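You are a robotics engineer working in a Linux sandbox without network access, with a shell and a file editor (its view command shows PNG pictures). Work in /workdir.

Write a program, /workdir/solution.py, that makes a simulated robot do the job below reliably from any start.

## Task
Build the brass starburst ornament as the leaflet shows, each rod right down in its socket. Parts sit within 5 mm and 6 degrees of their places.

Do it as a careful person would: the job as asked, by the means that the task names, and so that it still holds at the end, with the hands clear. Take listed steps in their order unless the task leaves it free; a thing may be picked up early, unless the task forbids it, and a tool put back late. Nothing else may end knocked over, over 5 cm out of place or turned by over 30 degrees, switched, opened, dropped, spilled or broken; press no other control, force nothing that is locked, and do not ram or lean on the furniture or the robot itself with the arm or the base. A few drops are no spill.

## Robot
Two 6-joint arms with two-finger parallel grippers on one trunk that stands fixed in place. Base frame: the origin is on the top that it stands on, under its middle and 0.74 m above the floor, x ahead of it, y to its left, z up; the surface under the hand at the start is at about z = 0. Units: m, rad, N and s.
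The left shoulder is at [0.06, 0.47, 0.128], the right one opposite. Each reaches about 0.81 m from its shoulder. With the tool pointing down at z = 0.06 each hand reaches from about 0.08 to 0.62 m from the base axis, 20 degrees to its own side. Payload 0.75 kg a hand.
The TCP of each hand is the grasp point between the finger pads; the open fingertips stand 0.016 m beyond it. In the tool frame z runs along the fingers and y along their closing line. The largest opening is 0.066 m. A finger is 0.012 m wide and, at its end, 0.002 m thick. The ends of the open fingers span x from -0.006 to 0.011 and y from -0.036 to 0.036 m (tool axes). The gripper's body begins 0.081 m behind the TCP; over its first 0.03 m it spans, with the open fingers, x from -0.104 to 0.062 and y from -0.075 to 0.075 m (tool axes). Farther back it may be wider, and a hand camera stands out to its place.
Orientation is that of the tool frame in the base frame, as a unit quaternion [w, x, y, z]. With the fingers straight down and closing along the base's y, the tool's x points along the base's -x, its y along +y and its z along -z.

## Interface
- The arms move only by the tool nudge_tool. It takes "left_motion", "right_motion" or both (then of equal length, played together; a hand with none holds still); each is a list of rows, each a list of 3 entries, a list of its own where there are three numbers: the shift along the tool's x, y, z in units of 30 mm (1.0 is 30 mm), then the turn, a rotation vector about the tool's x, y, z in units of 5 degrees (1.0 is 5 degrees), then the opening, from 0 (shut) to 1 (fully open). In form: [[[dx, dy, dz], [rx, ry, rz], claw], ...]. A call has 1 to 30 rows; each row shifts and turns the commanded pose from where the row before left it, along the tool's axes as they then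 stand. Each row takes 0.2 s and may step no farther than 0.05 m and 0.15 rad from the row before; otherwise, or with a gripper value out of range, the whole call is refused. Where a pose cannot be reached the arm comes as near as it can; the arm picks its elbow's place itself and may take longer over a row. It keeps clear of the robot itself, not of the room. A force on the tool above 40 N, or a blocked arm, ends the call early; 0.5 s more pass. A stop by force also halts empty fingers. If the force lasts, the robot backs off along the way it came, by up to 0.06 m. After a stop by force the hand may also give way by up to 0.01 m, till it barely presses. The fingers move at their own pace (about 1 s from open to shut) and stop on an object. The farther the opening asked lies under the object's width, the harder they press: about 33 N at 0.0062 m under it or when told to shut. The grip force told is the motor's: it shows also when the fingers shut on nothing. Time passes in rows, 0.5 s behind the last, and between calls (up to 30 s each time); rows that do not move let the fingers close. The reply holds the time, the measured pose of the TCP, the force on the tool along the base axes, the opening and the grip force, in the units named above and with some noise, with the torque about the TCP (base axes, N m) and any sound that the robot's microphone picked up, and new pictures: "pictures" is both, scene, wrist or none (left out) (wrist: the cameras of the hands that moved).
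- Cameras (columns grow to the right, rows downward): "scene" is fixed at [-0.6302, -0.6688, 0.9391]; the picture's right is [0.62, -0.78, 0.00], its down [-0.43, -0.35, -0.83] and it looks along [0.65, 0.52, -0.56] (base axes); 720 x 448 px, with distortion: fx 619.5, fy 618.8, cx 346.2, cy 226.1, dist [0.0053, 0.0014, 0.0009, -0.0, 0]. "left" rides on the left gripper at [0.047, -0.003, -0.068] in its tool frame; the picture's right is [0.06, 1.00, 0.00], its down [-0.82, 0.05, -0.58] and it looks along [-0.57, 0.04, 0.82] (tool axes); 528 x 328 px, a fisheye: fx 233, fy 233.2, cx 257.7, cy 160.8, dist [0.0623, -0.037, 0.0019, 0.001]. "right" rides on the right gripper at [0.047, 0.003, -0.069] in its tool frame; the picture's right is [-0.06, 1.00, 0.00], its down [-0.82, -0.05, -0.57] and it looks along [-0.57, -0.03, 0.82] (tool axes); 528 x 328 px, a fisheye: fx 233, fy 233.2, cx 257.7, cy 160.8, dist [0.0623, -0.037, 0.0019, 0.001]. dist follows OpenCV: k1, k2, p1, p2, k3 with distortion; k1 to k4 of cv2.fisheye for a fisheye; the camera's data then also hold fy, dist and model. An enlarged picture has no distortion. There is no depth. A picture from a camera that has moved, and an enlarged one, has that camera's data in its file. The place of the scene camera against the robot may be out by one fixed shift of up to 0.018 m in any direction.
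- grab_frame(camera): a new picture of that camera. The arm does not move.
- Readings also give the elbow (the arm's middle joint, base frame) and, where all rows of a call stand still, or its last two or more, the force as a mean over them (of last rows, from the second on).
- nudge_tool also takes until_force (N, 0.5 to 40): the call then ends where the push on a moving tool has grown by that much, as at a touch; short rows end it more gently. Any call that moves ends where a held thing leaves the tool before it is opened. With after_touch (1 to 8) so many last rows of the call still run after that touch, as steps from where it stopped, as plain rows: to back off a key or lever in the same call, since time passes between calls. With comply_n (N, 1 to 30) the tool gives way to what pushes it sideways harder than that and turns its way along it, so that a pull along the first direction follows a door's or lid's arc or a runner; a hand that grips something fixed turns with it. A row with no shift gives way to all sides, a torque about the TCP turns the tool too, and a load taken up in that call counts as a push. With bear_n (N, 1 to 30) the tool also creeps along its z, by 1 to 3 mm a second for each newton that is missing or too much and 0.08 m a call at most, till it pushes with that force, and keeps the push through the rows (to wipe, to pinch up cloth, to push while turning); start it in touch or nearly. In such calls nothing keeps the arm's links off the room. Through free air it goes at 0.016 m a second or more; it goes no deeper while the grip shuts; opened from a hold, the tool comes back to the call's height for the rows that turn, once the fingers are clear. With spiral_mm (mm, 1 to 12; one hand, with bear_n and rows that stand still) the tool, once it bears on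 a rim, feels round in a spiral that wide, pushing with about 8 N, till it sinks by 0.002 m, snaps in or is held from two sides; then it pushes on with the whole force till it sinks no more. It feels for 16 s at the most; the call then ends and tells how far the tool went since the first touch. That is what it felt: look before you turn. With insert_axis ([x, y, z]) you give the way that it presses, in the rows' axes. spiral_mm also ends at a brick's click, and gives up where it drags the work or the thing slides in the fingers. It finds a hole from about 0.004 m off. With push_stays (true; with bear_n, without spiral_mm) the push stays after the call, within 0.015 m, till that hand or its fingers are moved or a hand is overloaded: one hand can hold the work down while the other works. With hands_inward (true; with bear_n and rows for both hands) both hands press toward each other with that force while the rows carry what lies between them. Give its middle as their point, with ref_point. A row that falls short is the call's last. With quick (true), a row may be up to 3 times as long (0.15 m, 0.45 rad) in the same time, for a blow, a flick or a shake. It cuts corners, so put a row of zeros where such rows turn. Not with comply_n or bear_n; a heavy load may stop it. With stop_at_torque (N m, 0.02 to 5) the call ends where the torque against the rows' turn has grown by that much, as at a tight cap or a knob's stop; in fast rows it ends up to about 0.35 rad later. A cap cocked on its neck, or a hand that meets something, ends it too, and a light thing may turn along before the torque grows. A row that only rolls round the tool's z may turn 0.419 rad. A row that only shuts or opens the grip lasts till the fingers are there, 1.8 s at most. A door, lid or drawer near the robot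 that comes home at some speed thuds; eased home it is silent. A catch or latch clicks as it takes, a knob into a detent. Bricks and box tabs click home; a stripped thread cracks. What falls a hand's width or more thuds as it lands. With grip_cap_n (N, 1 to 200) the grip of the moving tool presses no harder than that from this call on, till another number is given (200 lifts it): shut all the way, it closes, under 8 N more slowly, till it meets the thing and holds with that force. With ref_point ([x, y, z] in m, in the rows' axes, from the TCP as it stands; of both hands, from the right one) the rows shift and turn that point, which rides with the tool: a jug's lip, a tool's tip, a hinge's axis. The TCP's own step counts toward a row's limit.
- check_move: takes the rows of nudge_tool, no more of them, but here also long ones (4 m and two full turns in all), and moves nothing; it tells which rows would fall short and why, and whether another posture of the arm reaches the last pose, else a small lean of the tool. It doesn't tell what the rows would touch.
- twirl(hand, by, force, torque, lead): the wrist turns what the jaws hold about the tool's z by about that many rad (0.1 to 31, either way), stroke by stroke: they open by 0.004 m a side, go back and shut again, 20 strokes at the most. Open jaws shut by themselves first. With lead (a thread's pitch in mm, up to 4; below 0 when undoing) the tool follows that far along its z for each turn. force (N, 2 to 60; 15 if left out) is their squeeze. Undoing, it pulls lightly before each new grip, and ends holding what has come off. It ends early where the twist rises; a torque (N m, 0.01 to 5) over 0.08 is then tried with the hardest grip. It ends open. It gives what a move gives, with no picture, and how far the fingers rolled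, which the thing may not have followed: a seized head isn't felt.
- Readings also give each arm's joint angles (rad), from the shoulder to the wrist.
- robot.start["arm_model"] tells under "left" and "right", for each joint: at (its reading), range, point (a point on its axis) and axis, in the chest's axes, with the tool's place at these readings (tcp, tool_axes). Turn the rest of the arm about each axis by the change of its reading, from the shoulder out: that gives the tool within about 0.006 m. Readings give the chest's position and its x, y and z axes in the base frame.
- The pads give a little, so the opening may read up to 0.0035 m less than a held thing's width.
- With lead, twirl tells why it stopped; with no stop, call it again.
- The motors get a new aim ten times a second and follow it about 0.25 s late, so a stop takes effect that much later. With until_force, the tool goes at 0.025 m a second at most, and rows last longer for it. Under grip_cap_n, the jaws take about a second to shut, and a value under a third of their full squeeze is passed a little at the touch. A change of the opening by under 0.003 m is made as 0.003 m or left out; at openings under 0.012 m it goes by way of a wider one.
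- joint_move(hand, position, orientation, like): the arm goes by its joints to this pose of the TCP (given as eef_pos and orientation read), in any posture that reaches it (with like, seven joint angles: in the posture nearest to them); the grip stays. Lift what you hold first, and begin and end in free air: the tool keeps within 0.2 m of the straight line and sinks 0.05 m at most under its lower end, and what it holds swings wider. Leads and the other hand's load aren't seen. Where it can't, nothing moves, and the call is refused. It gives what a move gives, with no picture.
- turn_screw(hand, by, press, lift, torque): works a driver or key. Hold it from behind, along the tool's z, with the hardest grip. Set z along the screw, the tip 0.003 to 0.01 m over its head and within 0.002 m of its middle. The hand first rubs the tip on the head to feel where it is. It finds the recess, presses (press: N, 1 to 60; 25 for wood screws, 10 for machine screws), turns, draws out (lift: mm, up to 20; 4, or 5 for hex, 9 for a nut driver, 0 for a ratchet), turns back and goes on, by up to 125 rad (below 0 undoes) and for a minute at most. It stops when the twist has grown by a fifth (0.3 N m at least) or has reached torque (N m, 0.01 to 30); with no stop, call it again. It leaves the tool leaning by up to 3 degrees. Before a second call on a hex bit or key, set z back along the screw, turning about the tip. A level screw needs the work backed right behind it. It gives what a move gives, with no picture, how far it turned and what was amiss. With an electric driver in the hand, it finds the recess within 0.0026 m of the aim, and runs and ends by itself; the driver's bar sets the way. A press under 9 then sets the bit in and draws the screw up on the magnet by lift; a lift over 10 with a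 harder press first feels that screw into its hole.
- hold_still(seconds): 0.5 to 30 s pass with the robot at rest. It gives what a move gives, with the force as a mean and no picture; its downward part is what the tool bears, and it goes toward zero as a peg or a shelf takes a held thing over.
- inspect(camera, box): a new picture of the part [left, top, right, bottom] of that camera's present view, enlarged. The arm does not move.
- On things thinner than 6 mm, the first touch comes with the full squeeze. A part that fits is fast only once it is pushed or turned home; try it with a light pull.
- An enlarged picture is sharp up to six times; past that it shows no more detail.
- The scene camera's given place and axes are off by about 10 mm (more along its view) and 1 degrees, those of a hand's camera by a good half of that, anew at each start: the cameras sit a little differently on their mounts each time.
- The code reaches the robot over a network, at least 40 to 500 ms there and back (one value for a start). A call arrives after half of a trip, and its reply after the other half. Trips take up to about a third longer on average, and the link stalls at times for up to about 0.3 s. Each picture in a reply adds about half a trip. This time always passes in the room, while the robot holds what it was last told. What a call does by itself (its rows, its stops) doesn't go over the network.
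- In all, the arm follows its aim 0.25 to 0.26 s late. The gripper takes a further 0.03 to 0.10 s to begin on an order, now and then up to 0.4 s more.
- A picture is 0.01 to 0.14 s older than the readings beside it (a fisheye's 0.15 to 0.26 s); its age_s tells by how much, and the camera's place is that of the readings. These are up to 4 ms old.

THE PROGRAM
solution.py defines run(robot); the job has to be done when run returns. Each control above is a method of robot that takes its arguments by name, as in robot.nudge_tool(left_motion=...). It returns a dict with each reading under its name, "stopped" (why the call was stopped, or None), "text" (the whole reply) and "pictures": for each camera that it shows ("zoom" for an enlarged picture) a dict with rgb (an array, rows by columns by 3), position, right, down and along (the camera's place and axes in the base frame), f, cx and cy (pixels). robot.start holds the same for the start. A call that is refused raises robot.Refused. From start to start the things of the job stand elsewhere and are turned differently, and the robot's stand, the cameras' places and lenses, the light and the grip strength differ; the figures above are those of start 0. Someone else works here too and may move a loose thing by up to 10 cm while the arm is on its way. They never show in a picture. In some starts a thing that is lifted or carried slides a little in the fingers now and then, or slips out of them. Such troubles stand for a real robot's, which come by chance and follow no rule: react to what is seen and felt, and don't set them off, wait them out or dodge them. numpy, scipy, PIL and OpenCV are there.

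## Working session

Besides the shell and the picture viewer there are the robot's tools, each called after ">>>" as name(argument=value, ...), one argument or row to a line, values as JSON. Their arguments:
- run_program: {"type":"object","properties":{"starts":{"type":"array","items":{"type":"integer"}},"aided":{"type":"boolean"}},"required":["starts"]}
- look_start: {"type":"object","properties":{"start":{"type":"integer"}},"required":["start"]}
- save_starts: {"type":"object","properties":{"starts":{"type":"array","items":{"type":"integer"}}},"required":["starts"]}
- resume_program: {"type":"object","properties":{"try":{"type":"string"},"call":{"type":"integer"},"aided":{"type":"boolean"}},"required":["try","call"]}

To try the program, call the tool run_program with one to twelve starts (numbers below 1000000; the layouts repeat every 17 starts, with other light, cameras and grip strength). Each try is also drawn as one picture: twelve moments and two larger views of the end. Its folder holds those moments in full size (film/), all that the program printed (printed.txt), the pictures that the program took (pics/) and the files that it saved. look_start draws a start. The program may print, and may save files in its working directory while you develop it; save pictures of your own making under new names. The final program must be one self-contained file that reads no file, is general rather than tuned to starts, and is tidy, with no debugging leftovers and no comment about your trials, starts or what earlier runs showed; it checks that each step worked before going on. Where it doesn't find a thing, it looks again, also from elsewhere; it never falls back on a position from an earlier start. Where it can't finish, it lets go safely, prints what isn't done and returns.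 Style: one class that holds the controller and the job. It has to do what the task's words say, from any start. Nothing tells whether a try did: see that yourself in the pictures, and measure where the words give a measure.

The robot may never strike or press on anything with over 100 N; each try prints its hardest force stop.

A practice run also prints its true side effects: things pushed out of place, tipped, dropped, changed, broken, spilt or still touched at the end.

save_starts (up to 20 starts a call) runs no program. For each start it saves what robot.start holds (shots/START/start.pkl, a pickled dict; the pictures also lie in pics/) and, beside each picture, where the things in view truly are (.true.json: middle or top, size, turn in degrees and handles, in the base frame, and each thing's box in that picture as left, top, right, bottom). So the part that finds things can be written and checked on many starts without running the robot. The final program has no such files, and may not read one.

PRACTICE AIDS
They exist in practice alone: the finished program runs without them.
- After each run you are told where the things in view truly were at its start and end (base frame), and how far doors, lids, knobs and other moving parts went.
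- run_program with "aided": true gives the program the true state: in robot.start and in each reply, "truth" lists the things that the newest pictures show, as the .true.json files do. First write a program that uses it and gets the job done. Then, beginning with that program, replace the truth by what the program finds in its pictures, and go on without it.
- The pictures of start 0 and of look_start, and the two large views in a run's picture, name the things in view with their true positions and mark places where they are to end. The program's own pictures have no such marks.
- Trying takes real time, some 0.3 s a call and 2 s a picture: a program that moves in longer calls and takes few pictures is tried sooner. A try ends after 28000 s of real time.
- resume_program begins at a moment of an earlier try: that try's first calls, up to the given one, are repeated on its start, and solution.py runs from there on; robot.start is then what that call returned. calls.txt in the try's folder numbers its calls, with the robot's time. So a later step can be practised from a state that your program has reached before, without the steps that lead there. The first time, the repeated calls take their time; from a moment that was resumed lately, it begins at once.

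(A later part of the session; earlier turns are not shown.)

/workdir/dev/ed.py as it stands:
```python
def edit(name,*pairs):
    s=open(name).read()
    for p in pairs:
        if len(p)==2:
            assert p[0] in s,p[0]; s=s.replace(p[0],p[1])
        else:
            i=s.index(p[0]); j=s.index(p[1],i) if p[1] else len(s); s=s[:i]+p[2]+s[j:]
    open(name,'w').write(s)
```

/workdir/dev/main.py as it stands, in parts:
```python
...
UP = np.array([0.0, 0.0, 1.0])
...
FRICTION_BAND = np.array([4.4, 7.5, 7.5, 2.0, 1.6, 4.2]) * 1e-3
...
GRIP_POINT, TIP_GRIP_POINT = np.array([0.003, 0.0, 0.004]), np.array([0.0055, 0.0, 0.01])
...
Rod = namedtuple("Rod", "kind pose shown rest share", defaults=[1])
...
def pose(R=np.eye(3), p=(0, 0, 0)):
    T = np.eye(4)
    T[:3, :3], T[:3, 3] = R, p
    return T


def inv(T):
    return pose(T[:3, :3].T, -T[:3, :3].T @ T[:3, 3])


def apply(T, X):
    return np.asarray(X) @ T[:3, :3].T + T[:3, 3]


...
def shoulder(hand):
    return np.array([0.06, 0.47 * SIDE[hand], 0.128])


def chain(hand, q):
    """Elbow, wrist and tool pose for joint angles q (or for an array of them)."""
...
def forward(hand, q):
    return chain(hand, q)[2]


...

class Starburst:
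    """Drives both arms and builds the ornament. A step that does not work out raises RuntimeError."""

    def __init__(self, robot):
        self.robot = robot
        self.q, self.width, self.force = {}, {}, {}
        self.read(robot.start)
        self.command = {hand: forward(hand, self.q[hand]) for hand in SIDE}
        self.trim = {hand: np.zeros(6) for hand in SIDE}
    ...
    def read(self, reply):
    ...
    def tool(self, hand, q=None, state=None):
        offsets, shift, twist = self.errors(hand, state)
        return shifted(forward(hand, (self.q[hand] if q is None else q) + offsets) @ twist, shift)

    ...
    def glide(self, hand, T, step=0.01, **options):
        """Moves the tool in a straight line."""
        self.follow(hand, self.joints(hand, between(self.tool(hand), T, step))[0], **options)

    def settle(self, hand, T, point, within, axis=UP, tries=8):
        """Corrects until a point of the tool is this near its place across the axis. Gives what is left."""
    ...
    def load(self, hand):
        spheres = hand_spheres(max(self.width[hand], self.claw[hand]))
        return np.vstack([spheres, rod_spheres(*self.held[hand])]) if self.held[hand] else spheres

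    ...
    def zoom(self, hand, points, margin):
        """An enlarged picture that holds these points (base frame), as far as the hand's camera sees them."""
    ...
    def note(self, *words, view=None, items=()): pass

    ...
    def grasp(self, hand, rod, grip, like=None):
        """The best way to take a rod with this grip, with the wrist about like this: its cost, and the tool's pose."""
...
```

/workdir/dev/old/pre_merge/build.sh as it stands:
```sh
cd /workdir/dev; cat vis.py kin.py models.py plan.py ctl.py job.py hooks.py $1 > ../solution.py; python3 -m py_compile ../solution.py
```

View /workdir/dev/v.png

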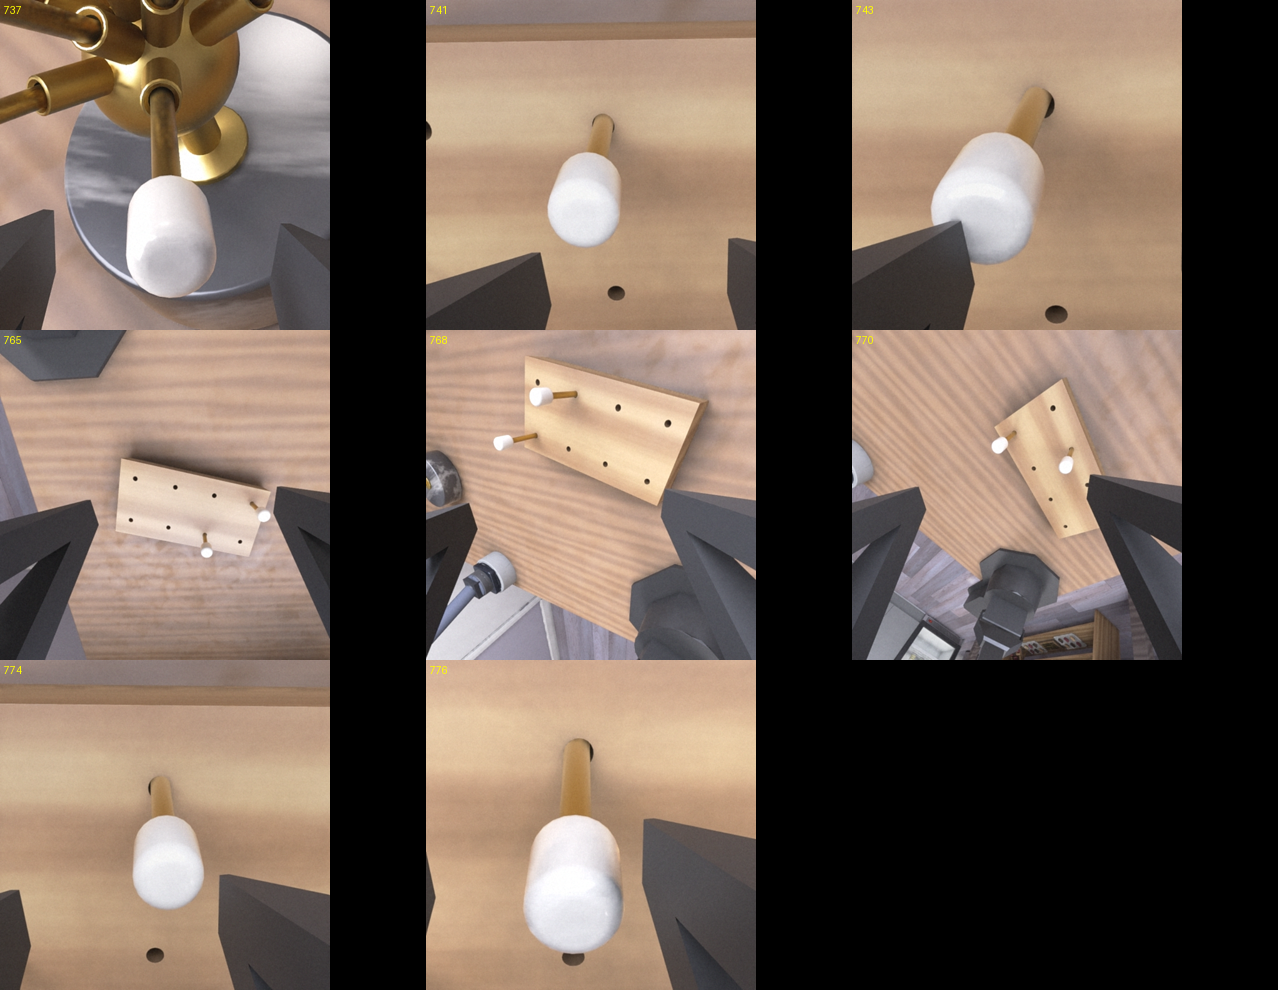

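```bash
cd /workdir/dev; sed -n 1,64p main.py; grep -n "def opening_for" -A12 main.py; grep -n "def pick" -A45 main.py; cat exp2.py; cat hooks.py; cat build.sh; cat sm.py
```

```text
"""Builds the brass starburst: the gold-tipped rod first, then the six black-tipped, then the six white-tipped ones.

Stand, rods and fingertips are measured by fitting their outlines to the hand cameras' pictures. Each rod is
taken by its head, measured in the fingers, aimed at its socket by sight and fed down to the socket's floor.
A rod that is lost on the way is searched for and picked up again. Poses are 4 x 4 matrices; units are m and rad.
"""
from collections import namedtuple

import cv2
import numpy as np
from scipy.optimize import linear_sum_assignment
from scipy.spatial.transform import Rotation

UP = np.array([0.0, 0.0, 1.0])

# The robot and its room. Grip points are where a rod's axis lies between the pads, in the tool frame.
SIDE = {"left": 1, "right": -1}
OTHER = {"left": "right", "right": "left"}
UPPER_ARM, ELBOW_SET, FOREARM, HAND, FULL_SPAN = 0.3059, 0.1962, 0.3, 0.1998, 0.601
JOINT_LOW = np.array([-3.0, -1.7, 0.3, -2.6, 0.25, -2.95])
JOINT_HIGH = np.array([3.0, 1.18, 3.0, 2.6, 2.16, 2.95])
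FRICTION_BAND = np.array([4.4, 7.5, 7.5, 2.0, 1.6, 4.2]) * 1e-3
MOST_TRIM = np.array([12, 20, 24, 12, 12, 12]) * 1e-3
FULL_OPENING, NEAR_OPENING = 0.066, 0.032
GRIP_POINT, TIP_GRIP_POINT = np.array([0.003, 0.0, 0.004]), np.array([0.0055, 0.0, 0.01])
ROOM_LOW, ROOM_HIGH = np.array([-0.3, -0.68, 0.0]), np.array([0.68, 0.555, 1.0])

# The stand, measured from the middle of its ball: a socket's floor is at SEAT, its rim at MOUTH.
BALL_Z, BALL_R, STEM_R = 0.105, 0.0236, 0.0069
BASE_TOP, BASE_R, BASE_FILLET = -0.0555, 0.059, 0.0015
SEAT, MOUTH, TUBE_R, LIP, BORE_R, CHAMFER = 0.024, 0.046, 0.00526, 0.0006, 0.00334, 0.00144

# The leaflet's steps in their order, with each socket's tilt and azimuth in degrees.
RINGS = {"gold": [(0, 0)], "black": [(26, 60 * k) for k in range(6)], "white": [(52, 30 + 60 * k) for k in range(6)]}
KINDS = [kind for kind, sockets in RINGS.items() for _ in sockets]

# The rods, their blocks and the leaflet.
LENGTH = {"gold": 0.15, "black": 0.125, "white": 0.1}
HEAD_R, HEAD_LENGTH, HEAD_FILLET, SHAFT_R, TIP_FILLET = 0.0073, 0.022, 0.0037, 0.0029, 0.0008
BLOCK_TOP, ROD_FOOT = 0.04, 0.008
LEAFLET_SIZE, LEAFLET_LEAN = np.array([0.42, 0.325]), np.radians(54.5)

# Slants (degrees) to hold a rod at, so that its tip shows beyond the fingertips or in the gap between the fingers.
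SLANTS = {"gold": (0, 6, 12, 16, -56, -62),
          "black": (0, 6, 12, 16, 20, -56, -62),
          "white": (0, 6, 12, 18, 24, -56, -62)}
LYING_SLANTS = (-56, -62, -68, -76)
# Slants that serve only to move a rod from an awkward place.
ODD_SLANTS = (-175, -160, -140, -118, -104, -90, -76, -62, 0, 25, 45, 66, 78, 90, 104, 118)

# The tip's height over a socket while aiming, limits on the cost of a way, and how often to try again.
HOVER = 0.01
AWKWARD, TOO_TIGHT, HOPELESS = 25, 60, 150
SETBACKS, SEARCHES = 20, 3

# A rod waiting to be set. It rests in the "left" or "right" block, in a "socket" or on the "table";
# shown is its length in sight, and share how much of its outline was seen.
Rod = namedtuple("Rod", "kind pose shown rest share", defaults=[1])
Sight = namedtuple("Sight", "view camera outline streaks")


# Geometry

319:def opening_for(rod, grip):
320-    return girth(grip) + (0.008 if is_flat(rod) else 0.012) if rod.rest == "table" else NEAR_OPENING
321-
322-
323-def lift_of(rod, T):
324-    """The first move with a rod that has been taken at this pose."""
325-    if rod.rest != "table" or T[2, 2] < -0.96:
326-        return -0.05 * T[:3, 2]
327-    return UP * (0.05 if is_flat(rod) else 0.012)
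328-
329-
330-def hands_for(rod):
331-    return [hand for hand in SIDE if rod.pose[1, 3] * SIDE[hand] > -0.2]
1410:    def pick(self, hand, rod, grip, like=None):
1411-        """Takes a rod, looking twice on the way down, and lifts it."""
1412-        flat, stray, opening = is_flat(rod), rod.rest == "table", opening_for(rod, grip)
1413-        cost, grasp = self.grasp(hand, rod, grip, like)
1414-        self.note("PICK", hand, rod.kind, rod.rest, rod.pose[:3, 3], np.degrees(slant_of(grip)), girth(grip), cost, *self.last)
1415-        self.take_turn(hand)
1416-        if cost < HOPELESS:
1417-            self.claw[hand] = opening
1418-            self.travel(hand, grasp @ pose(p=-0.045 * UP))
1419-        self.stock = [other for other in self.stock if other is not rod]
1420-        self.fallen, self.reviewed = apply(rod.pose, UP * 0.05) if stray else None, False
1421-        if cost >= HOPELESS:
1422-            raise RuntimeError("there is no room to take the rod")
1423-        seen, grip = rod.pose, inv(grasp) @ rod.pose
1424-        try:
1425-            for back, reach in ((0.012, 170), (0.004 * flat, 20)):
1426-                view = self.zoom(hand, apply(seen, np.outer([0, rod.shown], UP)), 42 if reach > 20 else 28)
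1427-                outline, camera = self.rod_edges(hand, rod.shown), self.camera(hand)
1428-                score, T = self.fit_rod(view, outline, inv(camera) @ seen, doubt(1.2, 0.004), reach)
1429-                self.note("pick", score, ((camera @ T)[:3, 3] - seen[:3, 3]) * 1000, np.degrees((camera @ T)[:3, 2] - seen[:3, 2]), view=view, items=[(T, outline(T))])
1430-                seen = camera @ T
1431-                if score < 0.5 or abs(seen[2, 3] - rod.pose[2, 3]) > (0.02 if stray else 0.012):
1432-                    raise RuntimeError("the rod is not where it was")
1433-                grasp = pose(frame(seen[:3, 2], rod.pose[:3, 0]), seen[:3, 3]) @ inv(grip)
1434-                self.glide(hand, grasp @ pose(p=-back * UP))
1435-            self.settle(hand, grasp @ pose(p=-back * UP), GRIP_POINT, 0.0007, tries=4 if flat else 8)
1436-            if flat:
1437-                self.glide(hand, grasp @ pose(p=0.0007 * UP), 0.002)
1438-            self.note("left", (apply(inv(self.tool(hand)), grasp[:3, 3])) * 1000, self.force[hand])
1439-            self.set_claw(hand, 0.0)
1440-            self.note("width", self.width[hand], self.force[hand])
1441-            if not -0.004 < self.width[hand] - girth(grip) < 0.0025:
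1442-                raise RuntimeError("the fingers missed the rod")
1443-        except RuntimeError:
1444-            self.claw[hand] = opening
1445-            self.glide(hand, grasp @ pose(p=-0.045 * UP), 0.004)
1446-            raise
1447-        self.held[hand], self.fallen = (swung(inv(self.tool(hand)) @ seen, 0), rod.kind), None
1448-        self.glide(hand, shifted(self.tool(hand), lift_of(rod, seen)), 0.005)
1449-
1450-    def move_to_open(self, rod):
1451-        """Takes a rod that lies awkwardly by whatever part the fingers can get at, and lays it where there is room."""
1452-        grips = [grip_of(slant, TIP_GRIP_POINT, station) for slant in ODD_SLANTS
1453-                 for station in (HEAD_LENGTH / 2, *np.arange(0.034, rod.shown - 0.012, 0.012)[:20 * (abs(slant) > 60)])]
1454-        holds = [(hand, grip) for hand in hands_for(rod) for grip in grips
1455-                 if gaps(BODY[:, :3], BODY[:, 3], rod_capsules(grip, rod.kind)).min() > 0.008]
def experiment(s): s.build()

from types import SimpleNamespace as Rod
import sys, pickle, time, traceback
np.set_printoptions(precision=2, suppress=True, linewidth=220)
_view_of = view_of
def view_of(picture, *a):
    v = _view_of(picture, *a); v['pic'] = picture; return v

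class Dev(Starburst):
    def __init__(self, robot):
        self.log = []; self.moves = []; self.n = 0; self.file = open('notes.txt', 'w'); self.t0 = time.time()
        super().__init__(robot)
    def read(self, reply):
        self.now = reply.get('time_s'); self.truth = reply.get('truth')
        if 'sound' in reply.get('text', '') or 'hear' in reply.get('text', ''): self.note('SOUND', [l for l in reply['text'].split('\n') if 'sound' in l or 'hear' in l])
        if reply.get('stopped'): self.note('STOPPED', reply['stopped'])
        return super().read(reply)
    def note(self, *words, view=None, items=()):
        tag = ''
        if view is not None:
            self.n += 1; tag = f'#{self.n}'
            im = np.ascontiguousarray(view['pic']['rgb'][:, :, ::-1]).copy()
            for T, E in items:
                if len(E):
                    for q in trace(view, T, E)[1]: cv2.circle(im, tuple(int(c) for c in np.round(np.clip(q, -9, 999))), 0, (0, 255, 0), -1)
            cv2.putText(im, f'{tag} {words[0]}', (4, 16), 0, .55, (0, 0, 255), 1, 16)
            cv2.imwrite(f'o{self.n:03d}.jpg', im, [1, 93])
            self.log.append(dict(n=self.n, words=words, pic={k: (v if k != 'rgb' else cv2.imencode('.png', v)[1]) for k, v in view['pic'].items()}, items=[T for T, E in items], **self.snapshot()))
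        print(f'{self.now:.0f}', tag, *[round(float(w), 4 if abs(w) < .1 else 2) if isinstance(w, (float, np.floating)) else w for w in words], file=self.file, flush=True)
    def play(self, hand, poses, **o):
        q0 = self.q[hand].copy(); r = super().play(hand, poses, **o)
        self.moves.append((self.now, hand, q0, backward(hand, np.array(poses))[0], self.q[hand].copy(), self.force[hand], self.trim[hand].copy(), bool(self.held[hand]), sys._getframe(2).f_code.co_name)); return r
    def snapshot(self):
        return pickle.loads(pickle.dumps({k: v for k, v in self.__dict__.items() if k in ('q', 'width', 'force', 'command', 'trim', 'claw', 'mount', 'state', 'covariance', 'stand_known', 'boxes', 'stock', 'held', 'filled', 'sites', 'working', 'target', 'fallen', 'prepared', 'reviewed', 'stand_moved', 'vain_searches')}))
    def save(self):
        pickle.dump(self.log, open('log.pkl', 'wb')); pickle.dump(self.moves, open('moves.pkl', 'wb')); print('real', round(time.time() - self.t0), 'cpu', round(time.process_time()))

def run(robot):
    job = Dev(robot)
    try: experiment(job)
    except Exception: print(traceback.format_exc(),file=job.file,flush=True); print(traceback.format_exc()[-100:])
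    job.save()
cd /workdir/dev; cat main.py hooks.py $1 > ../solution.py; python3 -m py_compile ../solution.py
import sys,glob,re,numpy as np
np.set_printoptions(precision=2,suppress=True,linewidth=220)
num=lambda s:[float(x) for x in re.findall(r'-?\d+\.?\d*(?:e-?\d+)?',s)]
for d in sorted(sum([glob.glob('/workdir/runs/'+a+'*') for a in sys.argv[1:]],[])):
    L=open(d+'/notes.txt').read().split('\n'); print('==',d.split('/')[-1])
    def rows(key): return [num(l.split(key,1)[1]) for l in L if re.match(r'\d+ +(#\d+ +)?'+key+' ',l)]
    o=''
    for key in ('pick','held','confirm','stand'):
        c=[r[0] for r in rows(key)]
        if c: o+=f' {key} n{len(c)} min{min(c):.2f} med{np.median(c):.2f};'
    print(o, 'inserts',len(rows('INSERT')),'feeds',sum(' feed True' in l for l in L),'/',sum(' feed ' in l for l in L))
    ends=[num(L[i-1].split('tip')[1]) for i,l in enumerate(L) if ' feed True' in l]
    rel=[num(L[i+1].split('socket')[1]) for i,l in enumerate(L) if ' feed True' in l and 'socket' in L[i+1]]
    if ends: print(' end z',[round(e[2],1) for e in ends],'F',[round(e[3]) for e in ends],'off max',max(r[0] for r in rows('off')))
    if rel: print(' release min score',min(min(r[1:3]) for r in rel),'lift',[round(r[3]) for r in rel])
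    for l in L:
        if re.search('TROUBLE|STOPPED|SOUND|LOST|Error|REVIEW|LAY|DROP',l): print(' ',l[:200])
    print(' ',[l.split()[4][:4] for l in L if 'leaflet' in l][:1],[''.join(x[0] for x in sorted(eval(l[l.index('['):]))) for l in L if ' stock ' in l])
```

```bash
cd /workdir/dev; cp main.py main_023.py; python3 - <<'E'
from ed import edit
edit('main.py',("""                self.glide(hand, grasp @ pose(p=-back * UP))
            self.settle(hand, grasp @ pose(p=-back * UP), GRIP_POINT, 0.0007""","""                self.note("aside", hand, (apply(inv(self.tool(hand)), grasp[:3, 3])) * 1000, self.trim[hand] * 1000, self.force[hand])
                self.glide(hand, grasp @ pose(p=-back * UP))
            self.settle(hand, grasp @ pose(p=-back * UP), GRIP_POINT, 0.0007"""))
E
sh build.sh exp2.py; sed -n '/def travel/,/def home/p' main.py; sed -n '/def __init__(self, robot)/,/def learn/p' main.py
```

```text
    def travel(self, hand, T):
        """Goes to a tool pose by the shortest way found that keeps clear of everything known."""
        start, (goal, spare) = self.q[hand], self.joints(hand, T)
        if spare < -0.004:
            raise RuntimeError("a pose is out of reach")
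        spheres, obstacles = self.load(hand), self.obstacles(hand)
        weights = np.array([0.5, 0.5, 0.4, 0.2, 0.3, 0.12])
        ends = self.clearance(hand, np.array([start, goal]), spheres, obstacles)

        def leg(a, b, step):
            n = int(np.ceil(np.linalg.norm((b - a) * weights) / step + 1e-6))
            return a + np.outer(np.arange(1, n + 1) / n, b - a)

        def route(corners, step):
            return np.vstack([leg(a, b, step) for a, b in zip(corners, corners[1:])])

        def rate(corners):
            path = route(corners, 0.01)
            wanted = np.minimum(*[np.minimum(end - 0.002 + 0.25 * np.linalg.norm((path - q) * weights, axis=1), 0.03)
                                  for q, end in zip((start, goal), ends)])
            short = np.maximum(wanted - self.clearance(hand, path, spheres, obstacles), 0)
            return 30 * short.max() + 3 * short.sum() + 0.01 * len(path), short.max(), corners

        def lifted(height):
            lifts = [shifted(P, self.random.uniform(0, height) * unit(
                UP * self.random.uniform() - P[:3, 2] * self.random.uniform() + 0.3 * self.random.normal(size=3)))
                for P in (self.tool(hand), T)]
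            vias, room = self.joints(hand, np.array(lifts))
            return [start, *vias[room > 0], goal]

        def bent(corners):
            i = self.random.integers(1, len(corners))
            via = corners[i] + self.random.choice([0, 0.5]) * (corners[i - 1] - corners[i])
            via = via + self.random.normal(size=6) * self.random.uniform(0, 0.1) / weights
            via = np.clip(via, JOINT_LOW, JOINT_HIGH)
            return corners[:i] + [via] + corners[i + (i < len(corners) - 1 and self.random.uniform() < 0.6):]

        best = rate([start, goal])
        for attempt in range(600 if best[1] else 0):
            corners = bent(best[2]) if attempt > 100 and attempt % 4 else lifted(0.12 + 0.001 * min(attempt, 130))
            best = min(best, rate(corners), key=lambda b: b[0])
            if attempt >= 25 and best[1] <= 0.00001 * attempt:
                break
        if best[1] > 0.02:
            raise RuntimeError("found no clear way")
        self.follow(hand, route(best[2], 0.025), rest=1)

    @staticmethod
    def home(hand):
    def __init__(self, robot):
        self.robot = robot
        self.q, self.width, self.force = {}, {}, {}
        self.read(robot.start)
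        self.command = {hand: forward(hand, self.q[hand]) for hand in SIDE}
        self.trim = {hand: np.zeros(6) for hand in SIDE}
        self.claw = {hand: FULL_OPENING for hand in SIDE}
        self.lens = {hand: view_of(robot.start["pictures"][hand]) for hand in SIDE}
        self.given_mount = {hand: inv(self.command[hand]) @ self.place_of(robot.start["pictures"][hand])
                            for hand in SIDE}
        self.prepared, self.reviewed, self.filled = False, True, set()
        self.held = {hand: None for hand in SIDE}
        self.working, self.target, self.fallen, self.vain_searches = "left", 0, None, 0
        self.random = np.random.default_rng(0)
        self.forget()

    def forget(self):
        """Drops all that has been measured."""
        self.mount = dict(self.given_mount)
        # Per arm: joint offsets, base shift and camera twist; then the stand's x, y and turn.
        spread = np.r_[0.025, 0.025, 0.025, 0.04, 0.04, 0.04, [0.002] * 3, [0.007] * 3]
        self.state = np.zeros(27)
        self.covariance = np.diag(np.r_[spread, spread, 1, 1, 1] ** 2)
        self.stand_known, self.stand_moved = False, False
        self.boxes, self.sites, self.stock = {}, {hand: [] for hand in SIDE}, []

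    # Readings and the model of the arms

    def read(self, reply):
        for hand in SIDE:
            q = np.delete(np.asarray(reply[hand + "_joint angles"], float), 2)
            place = forward(hand, q)[:3, 3]
            J = (forward(hand, q + 1e-5 * np.eye(6))[:, :3, 3] - place).T / 1e-5
            self.q[hand] = q + J.T @ np.linalg.solve(J @ J.T + 0.05 * np.eye(3), reply[hand + "_eef_pos"] - place)
            self.width[hand] = reply[hand + "_grip_width"]
            self.force[hand] = np.array(reply[hand + "_force"])
        return reply

    @staticmethod
    def place_of(picture):
        axes = Rotation.from_matrix(np.c_[picture["right"], picture["down"], picture["along"]])
        return pose(axes.as_matrix(), picture["position"])

    def errors(self, hand, state=None):
        x = (self.state if state is None else state)[:24].reshape(2, 12)[list(SIDE).index(hand)]
        return x[:6], x[6:9], pose(turn(x[9:]))

    def tool(self, hand, q=None, state=None):
        offsets, shift, twist = self.errors(hand, state)
        return shifted(forward(hand, (self.q[hand] if q is None else q) + offsets) @ twist, shift)

    def joints(self, hand, T):
        """Readings that put the tool at these poses, and how much reach is to spare (below 0: out of reach)."""
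        offsets, shift, twist = self.errors(hand)
        q, span = backward(hand, shifted(T, -shift) @ inv(twist))
        q = q - offsets
        slack = np.minimum(q - JOINT_LOW, JOINT_HIGH - q).min(-1)
        return q, np.minimum(FULL_SPAN - span, 0.1 * slack)

    def camera(self, hand, state=None):
        return self.tool(hand, state=state) @ self.mount[hand]

    def stand(self, state=None):
        x, y, yaw = (self.state if state is None else state)[24:]
        return pose(spin(2, yaw), [x, y, BALL_Z])

    def doubt_stand(self):
        """Makes the next sight alone decide where the stand is."""
        self.covariance[24:], self.covariance[:, 24:] = 0, 0
        self.covariance[24:, 24:] = np.diag([0.05, 0.05, 0.3]) ** 2

    def learn(self, hand, seen, information):
```

>>> run_program(
  starts=[2041,112],
)

```text
start 2041: the program ran to its end; ended at 866 s after 534 calls; force stops 0; side effects: none; picture: runs/025_start2041/film.png
truly, at the start (base frame, m): starburst stand middle [0.227, 0.057, 0.076], turned -147.0 degrees; long gold-tipped rod middle [0.394, 0.351, 0.083], turned -99.0 degrees; black-tipped rod middle [0.343, 0.415, 0.071], turned -99.0 degrees; black-tipped rod middle [0.326, 0.305, 0.071], turned -99.0 degrees; black-tipped rod middle [0.377, 0.24, 0.071], turned -99.0 degrees; black-tipped rod middle [0.314, -0.282, 0.071], turned -105.0 degrees; black-tipped rod middle [0.387, -0.244, 0.071], turned -105.0 degrees; black-tipped rod middle [0.357, -0.352, 0.071], turned -105.0 degrees; short white-tipped rod middle [0.335, 0.36, 0.058], turned -99.0 degrees; short white-tipped rod middle [0.403, 0.406, 0.058], turned -99.0 degrees; short white-tipped rod middle [0.385, 0.295, 0.058], turned -99.0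 degrees; short white-tipped rod middle [0.329, -0.228, 0.058], turned -105.0 degrees; short white-tipped rod middle [0.285, -0.39, 0.058], turned -105.0 degrees; short white-tipped rod middle [0.372, -0.298, 0.058], turned -105.0 degrees; oak rod block middle [0.36, 0.328, 0.02], turned -99.0 degrees; oak rod block middle [0.336, -0.317, 0.02], turned -105.0 degrees
truly, at the end (base frame, m): starburst stand middle [0.227, 0.057, 0.076], turned -147.0 degrees; long gold-tipped rod middle [0.23, 0.056, 0.204], turned -141.0 degrees; black-tipped rod middle [0.192, 0.076, 0.182], turned -167.0 degrees; black-tipped rod middle [0.261, 0.079, 0.182], turned -161.0 degrees; black-tipped rod middle [0.225, 0.097, 0.182], turned 176.0 degrees; black-tipped rod middle [0.194, 0.035, 0.182], turned -64.0 degrees; black-tipped rod middle [0.229, 0.017, 0.182], turned -70.0 degrees; black-tipped rod middle [0.263, 0.038, 0.182], turned -110.0 degrees; short white-tipped rod middle [0.194, 0.107, 0.149], turned -151.0 degrees; short white-tipped rod middle [0.255, 0.11, 0.149], turned -81.0 degrees; short white-tipped rod middle [0.287, 0.06, 0.149], turned -83.0 degrees; short white-tipped rod middle [0.26, 0.007, 0.149], turned -128.0 degrees; short white-tipped rod middle [0.168, 0.054, 0.149], turned 30.0 degrees; short white-tipped rod middle [0.201, 0.004, 0.149], turned -13.0 degrees; oak rod block middle [0.336, -0.317, 0.02], turned -105.0 degrees; oak rod block middle [0.36, 0.328, 0.02], turned -99.0 degrees
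Done: all 13 rods are set.
real 902 cpu 68

start 112: the program ran to its end; ended at 335 s after 126 calls; force stops 0; side effects: none; picture: runs/025_start112/film.png
truly, at the start (base frame, m): starburst stand middle [0.257, 0.084, 0.076], turned 76.0 degrees; long gold-tipped rod middle [0.396, 0.367, 0.083], turned -88.0 degrees; black-tipped rod middle [0.334, 0.421, 0.071], turned -88.0 degrees; black-tipped rod middle [0.338, 0.309, 0.071], turned -88.0 degrees; black-tipped rod middle [0.4, 0.255, 0.071], turned -88.0 degrees; black-tipped rod middle [0.32, -0.29, 0.071], turned -102.0 degrees; black-tipped rod middle [0.39, -0.248, 0.071], turned -102.0 degrees; black-tipped rod middle [0.367, -0.357, 0.071], turned -102.0 degrees; short white-tipped rod middle [0.336, 0.365, 0.058], turned -88.0 degrees; short white-tipped rod middle [0.394, 0.423, 0.058], turned -88.0 degrees; short white-tipped rod middle [0.398, 0.311, 0.058], turned -88.0 degrees; short white-tipped rod middle [0.332, -0.235, 0.058], turned -102.0 degrees; short white-tipped rod middle [0.297, -0.4, 0.058], turned -102.0 degrees; short white-tipped rod middle [0.379, -0.302, 0.058], turned -102.0 degrees; oak rod block middle [0.367, 0.338, 0.02], turned -88.0 degrees; oak rod block middle [0.344, -0.324, 0.02], turned -102.0 degrees
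truly, at the end (base frame, m): starburst stand middle [0.257, 0.084, 0.076], turned 76.0 degrees; long gold-tipped rod middle [0.309, 0.175, 0.006], turned -144.0 degrees; black-tipped rod middle [0.334, 0.421, 0.071], turned -88.0 degrees; black-tipped rod middle [0.338, 0.309, 0.071], turned -88.0 degrees; black-tipped rod middle [0.4, 0.255, 0.071], turned -88.0 degrees; black-tipped rod middle [0.32, -0.29, 0.071], turned -102.0 degrees; black-tipped rod middle [0.39, -0.248, 0.071], turned -102.0 degrees; black-tipped rod middle [0.367, -0.357, 0.071], turned -102.0 degrees; short white-tipped rod middle [0.336, 0.365, 0.058], turned -88.0 degrees; short white-tipped rod middle [0.394, 0.423, 0.058], turned -88.0 degrees; short white-tipped rod middle [0.398, 0.311, 0.058], turned -88.0 degrees; short white-tipped rod middle [0.332, -0.235, 0.058], turned -102.0 degrees; short white-tipped rod middle [0.297, -0.4, 0.058], turned -102.0 degrees; short white-tipped rod middle [0.379, -0.302, 0.058], turned -102.0 degrees; oak rod block middle [0.367, 0.338, 0.02], turned -88.0 degrees; starburst leaflet middle [0.57, 0.399, 0.133], turned -85.0 degrees
Setback: stopped in row 4 (left hand): the held thing left the tool; the commanded pose is now the measured one
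                  ^^^^^^^^^
AttributeError: 'types.SimpleNamespace' object has no attribute 'share'

real 266 cpu 42
```

```bash
cd /workdir; tail -25 runs/025_start112/notes.txt | cut -c1-220; echo; grep -n "aside\| left \[" runs/025_start2041/notes.txt | cut -c1-200; grep -n "Rod(" dev/main.py
```

```text
334 #46 lying 0.76 [266.31 228.69   2.2  350.62 118.19   2.09]
Traceback (most recent call last):
  File "solution.py", line 1765, in run
    try: experiment(job)
         ~~~~~~~~~~^^^^^
  File "solution.py", line 1768, in experiment
    def experiment(s): s.build()
                       ~~~~~~~^^
  File "solution.py", line 1722, in build
    self.persist(self.step, SETBACKS)
    ~~~~~~~~~~~~^^^^^^^^^^^^^^^^^^^^^
  File "solution.py", line 1705, in persist
    while task():
          ~~~~^^
  File "solution.py", line 1688, in step
    rod, self.target = self.choose(kind)
                       ~~~~~~~~~~~^^^^^^
  File "solution.py", line 1401, in choose
    rods = sorted((rod for rod in self.stock if rod.kind == kind), key=lambda rod: -rod.share)[:len(sockets)]
           ~~~~~~^^^^^^^^^^^^^^^^^^^^^^^^^^^^^^^^^^^^^^^^^^^^^^^^^^^^^^^^^^^^^^^^^^^^^^^^^^^^^
  File "solution.py", line 1401, in <lambda>
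    rods = sorted((rod for rod in self.stock if rod.kind == kind), key=lambda rod: -rod.share)[:len(sockets)]
                                                                                    ^^^^^^^^^
AttributeError: 'types.SimpleNamespace' object has no attribute 'share'


14:115  stock left ['white', 'white', 'white', 'gold', 'black', 'black', 'black']
24:196  PICK left gold left [0.4  0.34 0.16] 6.0 0.0146 0.14 0.0763 0.0394 240 0
26:210  aside left [ 4.28  2.58 47.14] [0. 0. 0. 0. 0. 0.] [-0.1 -0.9  1.3]
28:212  aside left [ 1.3   0.65 11.32] [0. 0. 0. 0. 0. 0.] [-1.4  0.   1. ]
29:214  left [0.04 0.08 1.4 ] [0.5 0.2 1.4]
47:245  PICK left black left [0.33 0.3  0.13] 0.0 0.0146 0.19 0.0755 0.0326 165 0
49:254  aside left [-1.37  4.4  47.36] [ -3.11 -11.54   6.11   1.84  -6.3    3.97] [ 1.9 -2.6  0.7]
51:256  aside left [ 0.78  1.4  14.98] [ -3.11 -11.54   6.11   1.84  -6.3    3.97] [-1.3 -0.4  1.9]
52:260  left [0.09 0.01 1.71] [-1.   0.6 -1.7]
68:291  PICK left black left [0.35 0.41 0.13] 0.0 0.0146 0.13 0.0757 0.0315 180 0
70:299  aside left [-0.05  4.23 45.81] [ 0.39 -8.12  6.58  4.19 -3.89 -0.  ] [ 1.1 -0.1  0.7]
72:301  aside left [-0.25  1.17 14.92] [ 0.39 -8.12  6.58  4.19 -3.89 -0.  ] [1.5 0.  1.4]
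73:304  left [0.51 0.13 1.26] [-0.6 -0.8 -0.1]
90:342  PICK left black left [0.38 0.23 0.13] 0.0 0.0146 0.12 0.0698 0.0309 180 0
92:350  aside left [ 2.79  5.11 46.99] [ 0.17 -1.51 -2.3  -4.5   2.21  7.09] [ 1.  -1.4  2.7]
94:352  aside left [ 1.62  1.52 15.44] [ 0.17 -1.51 -2.3  -4.5   2.21  7.09] [ 0.1 -0.4  1. ]
95:360  left [-0.63  0.08 -0.27] [-1.1 -0.8 -1.5]
120:401  aside right [ 2.36 -0.13 49.  ] [0. 0. 0. 0. 0. 0.] [2.4 0.6 0.9]
122:403  aside right [-0.7  -1.5  12.41] [0. 0. 0. 0. 0. 0.] [1.  0.2 0.6]
123:409  left [ 0.18  0.11 -0.23] [ 0.   0.  -0.4]
142:451  aside right [ 0.83 -1.05 44.23] [-3.81 -5.49  2.42  6.5  -2.96 -4.36] [2.4 1.  0.9]
144:454  aside right [-0.39 -1.52 14.59] [-3.81 -5.49  2.42  6.5  -2.96 -4.36] [-0.1  0.8  0.9]
145:459  left [0.2  0.19 0.68] [-2.  -1.4  0.8]
166:494  aside right [ 1.48 -1.31 45.08] [-0.81 -4.41  0.11  3.12 -2.4  -2.76] [1.2 1.5 1. ]
168:496  aside right [-0.29 -1.45 14.81] [-0.81 -4.41  0.11  3.12 -2.4  -2.76] [1.2 0.7 1.4]
169:500  left [ 0.08 -0.42  0.85] [-2.3 -2.2 -0.1]
188:549  aside right [ 2.48 -0.32 45.31] [-1.07  0.24  0.28 -4.31 -4.72  0.16] [0.1 0.5 1.5]
190:551  aside right [-2.08 -0.02 12.18] [-1.07  0.24  0.28 -4.31 -4.72  0.16] [-0.3 -0.5  1.5]
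191:556  left [0.43 0.45 0.4 ] [-0.4  0.  -0.3]
210:602  aside right [ 1.84 -2.29 45.78] [ 0.44 -3.54  2.23 -7.11 -3.4  -1.63] [-2.3 -0.1 -1.5]
212:604  aside right [ 0.26 -2.36 13.13] [ 0.44 -3.54  2.23 -7.11 -3.4  -1.63] [0.3 1.1 0.8]
213:608  left [-0.23 -0.6   0.5 ] [-2.3 -0.5 -1.3]
232:648  aside right [ 1.41 -1.1  44.7 ] [-2.89  0.81 -0.63  1.15 -3.63 -7.59] [0.5 0.2 1.7]
234:650  aside right [-0.15  0.01 13.05] [-2.89  0.81 -0.63  1.15 -3.63 -7.59] [-0.1  0.3  0.5]
235:651  left [-0.01  0.1   1.45] [-0.1 -0.2  1.8]
253:681  PICK left white left [0.34 0.35 0.11] -56.0 0.0146 0.16 0.0568 0.0412 0 0
255:693  aside left [ 6.37 -6.6  46.2 ] [ 4.09 -1.39  2.27  1.12 -7.71  6.65] [-0.6 -1.2  2.1]
257:695  aside left [ 2.64 -2.23 13.21] [ 4.09 -1.39  2.27  1.12 -7.71  6.65] [-0.3 -0.3  1.9]
258:701  left [-0.18 -0.34  0.31] [ 1.  -0.7  0.8]
275:731  PICK left white left [0.39 0.29 0.11] 18.0 0.0146 0.24 0.0869 0.043 315 0
277:744  aside left [ 2.95 -0.29 44.14] [-3.14  0.6   2.   -4.72  6.33  0.57] [ 0.6 -0.8  0.2]
279:747  aside left [-2.66  0.35 14.09] [-3.14  0.6   2.   -4.72  6.33  0.57] [0.4 0.4 1.6]
280:756  left [0.54 0.64 0.27] [-1.  -0.1 -0.5]
297:786  PICK left white left [0.41 0.4  0.11] 0.0 0.0146 0.2 0.0819 0.043 240 0
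299:793  aside left [ 7.41  4.34 46.22] [-0.28 -7.02  0.51 11.26 -1.94  1.66] [-0.3  0.3  1.3]
301:795  aside left [ 3.81  1.64 16.78] [-0.28 -7.02  0.51 11.26 -1.94  1.66] [0.5 0.6 1.4]
302:801  left [ 0.35 -0.09  1.09] [ 1.1 -0.5  1.4]
1178:                    found.append(Rod(kind=kind, pose=place, shown=shown, rest=hand, share=share))
1269:            self.stock.append(Rod(kind=kind, pose=T, shown=LENGTH[kind], rest="table"))
1317:            self.stock.append(Rod(kind=KINDS[i], pose=T, shown=LENGTH[KINDS[i]] + SEAT - MOUTH, rest="socket"))
1527:            Rod(kind=kind, pose=rods[i], shown=LENGTH[kind], rest="table"), self.target, self.filled)[0], TOO_TIGHT))
```

```bash
cd /workdir/dev; cp clean_023.py ../solution.py; python3 - <<'E'
from ed import edit
edit('hooks.py',("from types import SimpleNamespace as Rod\n","from types import SimpleNamespace\ndef Rod(share=1, **k): return SimpleNamespace(share=share, **k)\n"))
E
cat > tr.py <<'E'
import sys,glob,pickle,numpy as np
src=open('main.py').read(); exec(src[:src.index('class Starburst')])
np.set_printoptions(precision=2,suppress=True,linewidth=200)
def sag(hand,q):
    _, wrist, T = chain(hand, q)
    lever = np.linalg.norm((wrist + 0.08 * T[..., :3, 2] - shoulder(hand))[..., :2], axis=-1)
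    return np.array([0, 0.0, -0.009, 0, -0.0015, 0]) + np.multiply.outer(lever, [0, -0.04, 0, 0, 0, 0])
E_,TR,P=[],[],[]
for f in sorted(sum([glob.glob(f'/workdir/runs/{a}*/moves.pkl') for a in sys.argv[1:]],[])):
    for now,hand,q0,aims,q1,F,trim,held,who in pickle.load(open(f,'rb')):
        if who!='travel' or len(aims)<4 or not trim.any(): continue
        lead=np.zeros(6)
        for s in np.diff(aims,axis=0): lead=np.clip(lead+s/0.002,-1,1)
        g=aims[-1]-trim-lead*FRICTION_BAND; g=g-sag(hand,g)
        e=q1-g
        if abs(e).max()>0.06: continue
        E_.append(e);TR.append(trim)
        P.append([np.linalg.norm(forward(hand,g+e-k*trim)[:3,3]-forward(hand,g)[:3,3]) for k in (0,.25,.5,.75,1)])
E_,TR,P=map(np.array,(E_,TR,P)); print(len(P))
print('rms e',E_.std(0)*1e3,'mean',E_.mean(0)*1e3); print('rms trim',TR.std(0)*1e3,'mean',TR.mean(0)*1e3)
print('slope',[round(np.polyfit(TR[:,j],E_[:,j],1)[0],2) for j in range(6)])
for q in (50,90,99,100): print(q,np.percentile(P,q,axis=0)*1e3)
E
python3 tr.py 019 020 021 022 025
```

```text
492
rms e [4.61 6.11 7.67 7.41 5.5  6.5 ] mean [ 0.48 -1.65 -0.36  0.35 -0.44 -0.12]
rms trim [2.91 5.71 6.07 5.22 3.91 3.35] mean [-0.16  1.36  0.23  1.11 -0.87 -0.54]
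slope [np.float64(0.51), np.float64(0.48), np.float64(0.07), np.float64(0.52), np.float64(0.46), np.float64(0.9)]
50 [2.4  2.19 2.14 2.33 2.74]
90 [4.84 4.47 4.54 4.79 5.17]
99 [9.26 8.83 8.98 9.15 9.16]
100 [16.15 15.68 15.22 14.77 14.32]
```

```bash
cd /workdir/dev; python3 - <<'E'
from ed import edit
edit('main.py',
("""        \"\"\"Takes a rod, looking twice on the way down, and lifts it.\"\"\"""",
 """        \"\"\"Takes a rod and lifts it. Twice on the way down it looks and centres the fingers before going deeper.\"\"\""""),
("""            for back, reach in ((0.012, 170), (0.004 * flat, 20)):
                view = self.zoom(hand, apply(seen, np.outer([0, rod.shown], UP)), 42 if reach > 20 else 28)
""","""            for stop, back, margin, reach in ((0.045, 0.012, 42, 170), (0.012, 0.004 * flat, 28, 20)):
                view = self.zoom(hand, apply(seen, np.outer([0, rod.shown], UP)), margin)
"""),
("""                self.glide(hand, grasp @ pose(p=-back * UP))
            self.settle(hand, grasp @ pose(p=-back * UP), GRIP_POINT, 0.0007""",
"""                if self.settle(hand, grasp @ pose(p=-stop * UP), GRIP_POINT, 0.002, tries=4) > 0.005:
                    raise RuntimeError("the fingers would not come to rest over the rod")
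                self.note("centred", hand, (apply(inv(self.tool(hand)), grasp[:3, 3])) * 1000, self.trim[hand] * 1000, self.force[hand])
                self.glide(hand, grasp @ pose(p=-back * UP))
            self.settle(hand, grasp @ pose(p=-back * UP), GRIP_POINT, 0.0007"""))
E
cat exp6.py; sh build.sh exp6.py
```

```text
def experiment(s):
    """Even starts: one drop in every second carry.  Odd starts: wrong beliefs about the stand and blocks."""
    seed = int(abs(s.robot.start['left_eef_pos'][0]) * 1e4) + int(s.robot.start['pictures']['scene']['rgb'][::50, ::50].sum())
    rng = np.random.default_rng(seed)
    drops = {int(rng.integers(0, 3)), int(rng.integers(3, 7)), int(rng.integers(7, 10)), int(rng.integers(10, 13))}
    follow, total = s.follow, [0]
    def dropping(hand, path, *a, **o):
        n = len(s.filled)
        if s.held[hand] and n in drops and sys._getframe(1).f_code.co_name == 'travel' and len(path) > 5:
            drops.discard(n); k = int(rng.integers(1, len(path) - 2))
            follow(hand, path[:k]); s.note('DROP', n, s.tool(hand)[:3, 3])
            s.claw[hand] = 0.022; follow(hand, path[k:k + 3]); s.set_claw(hand, 0.0)
            raise RuntimeError('dropped')
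        return follow(hand, path, *a, **o)
    s.follow = dropping
    s.build()
```

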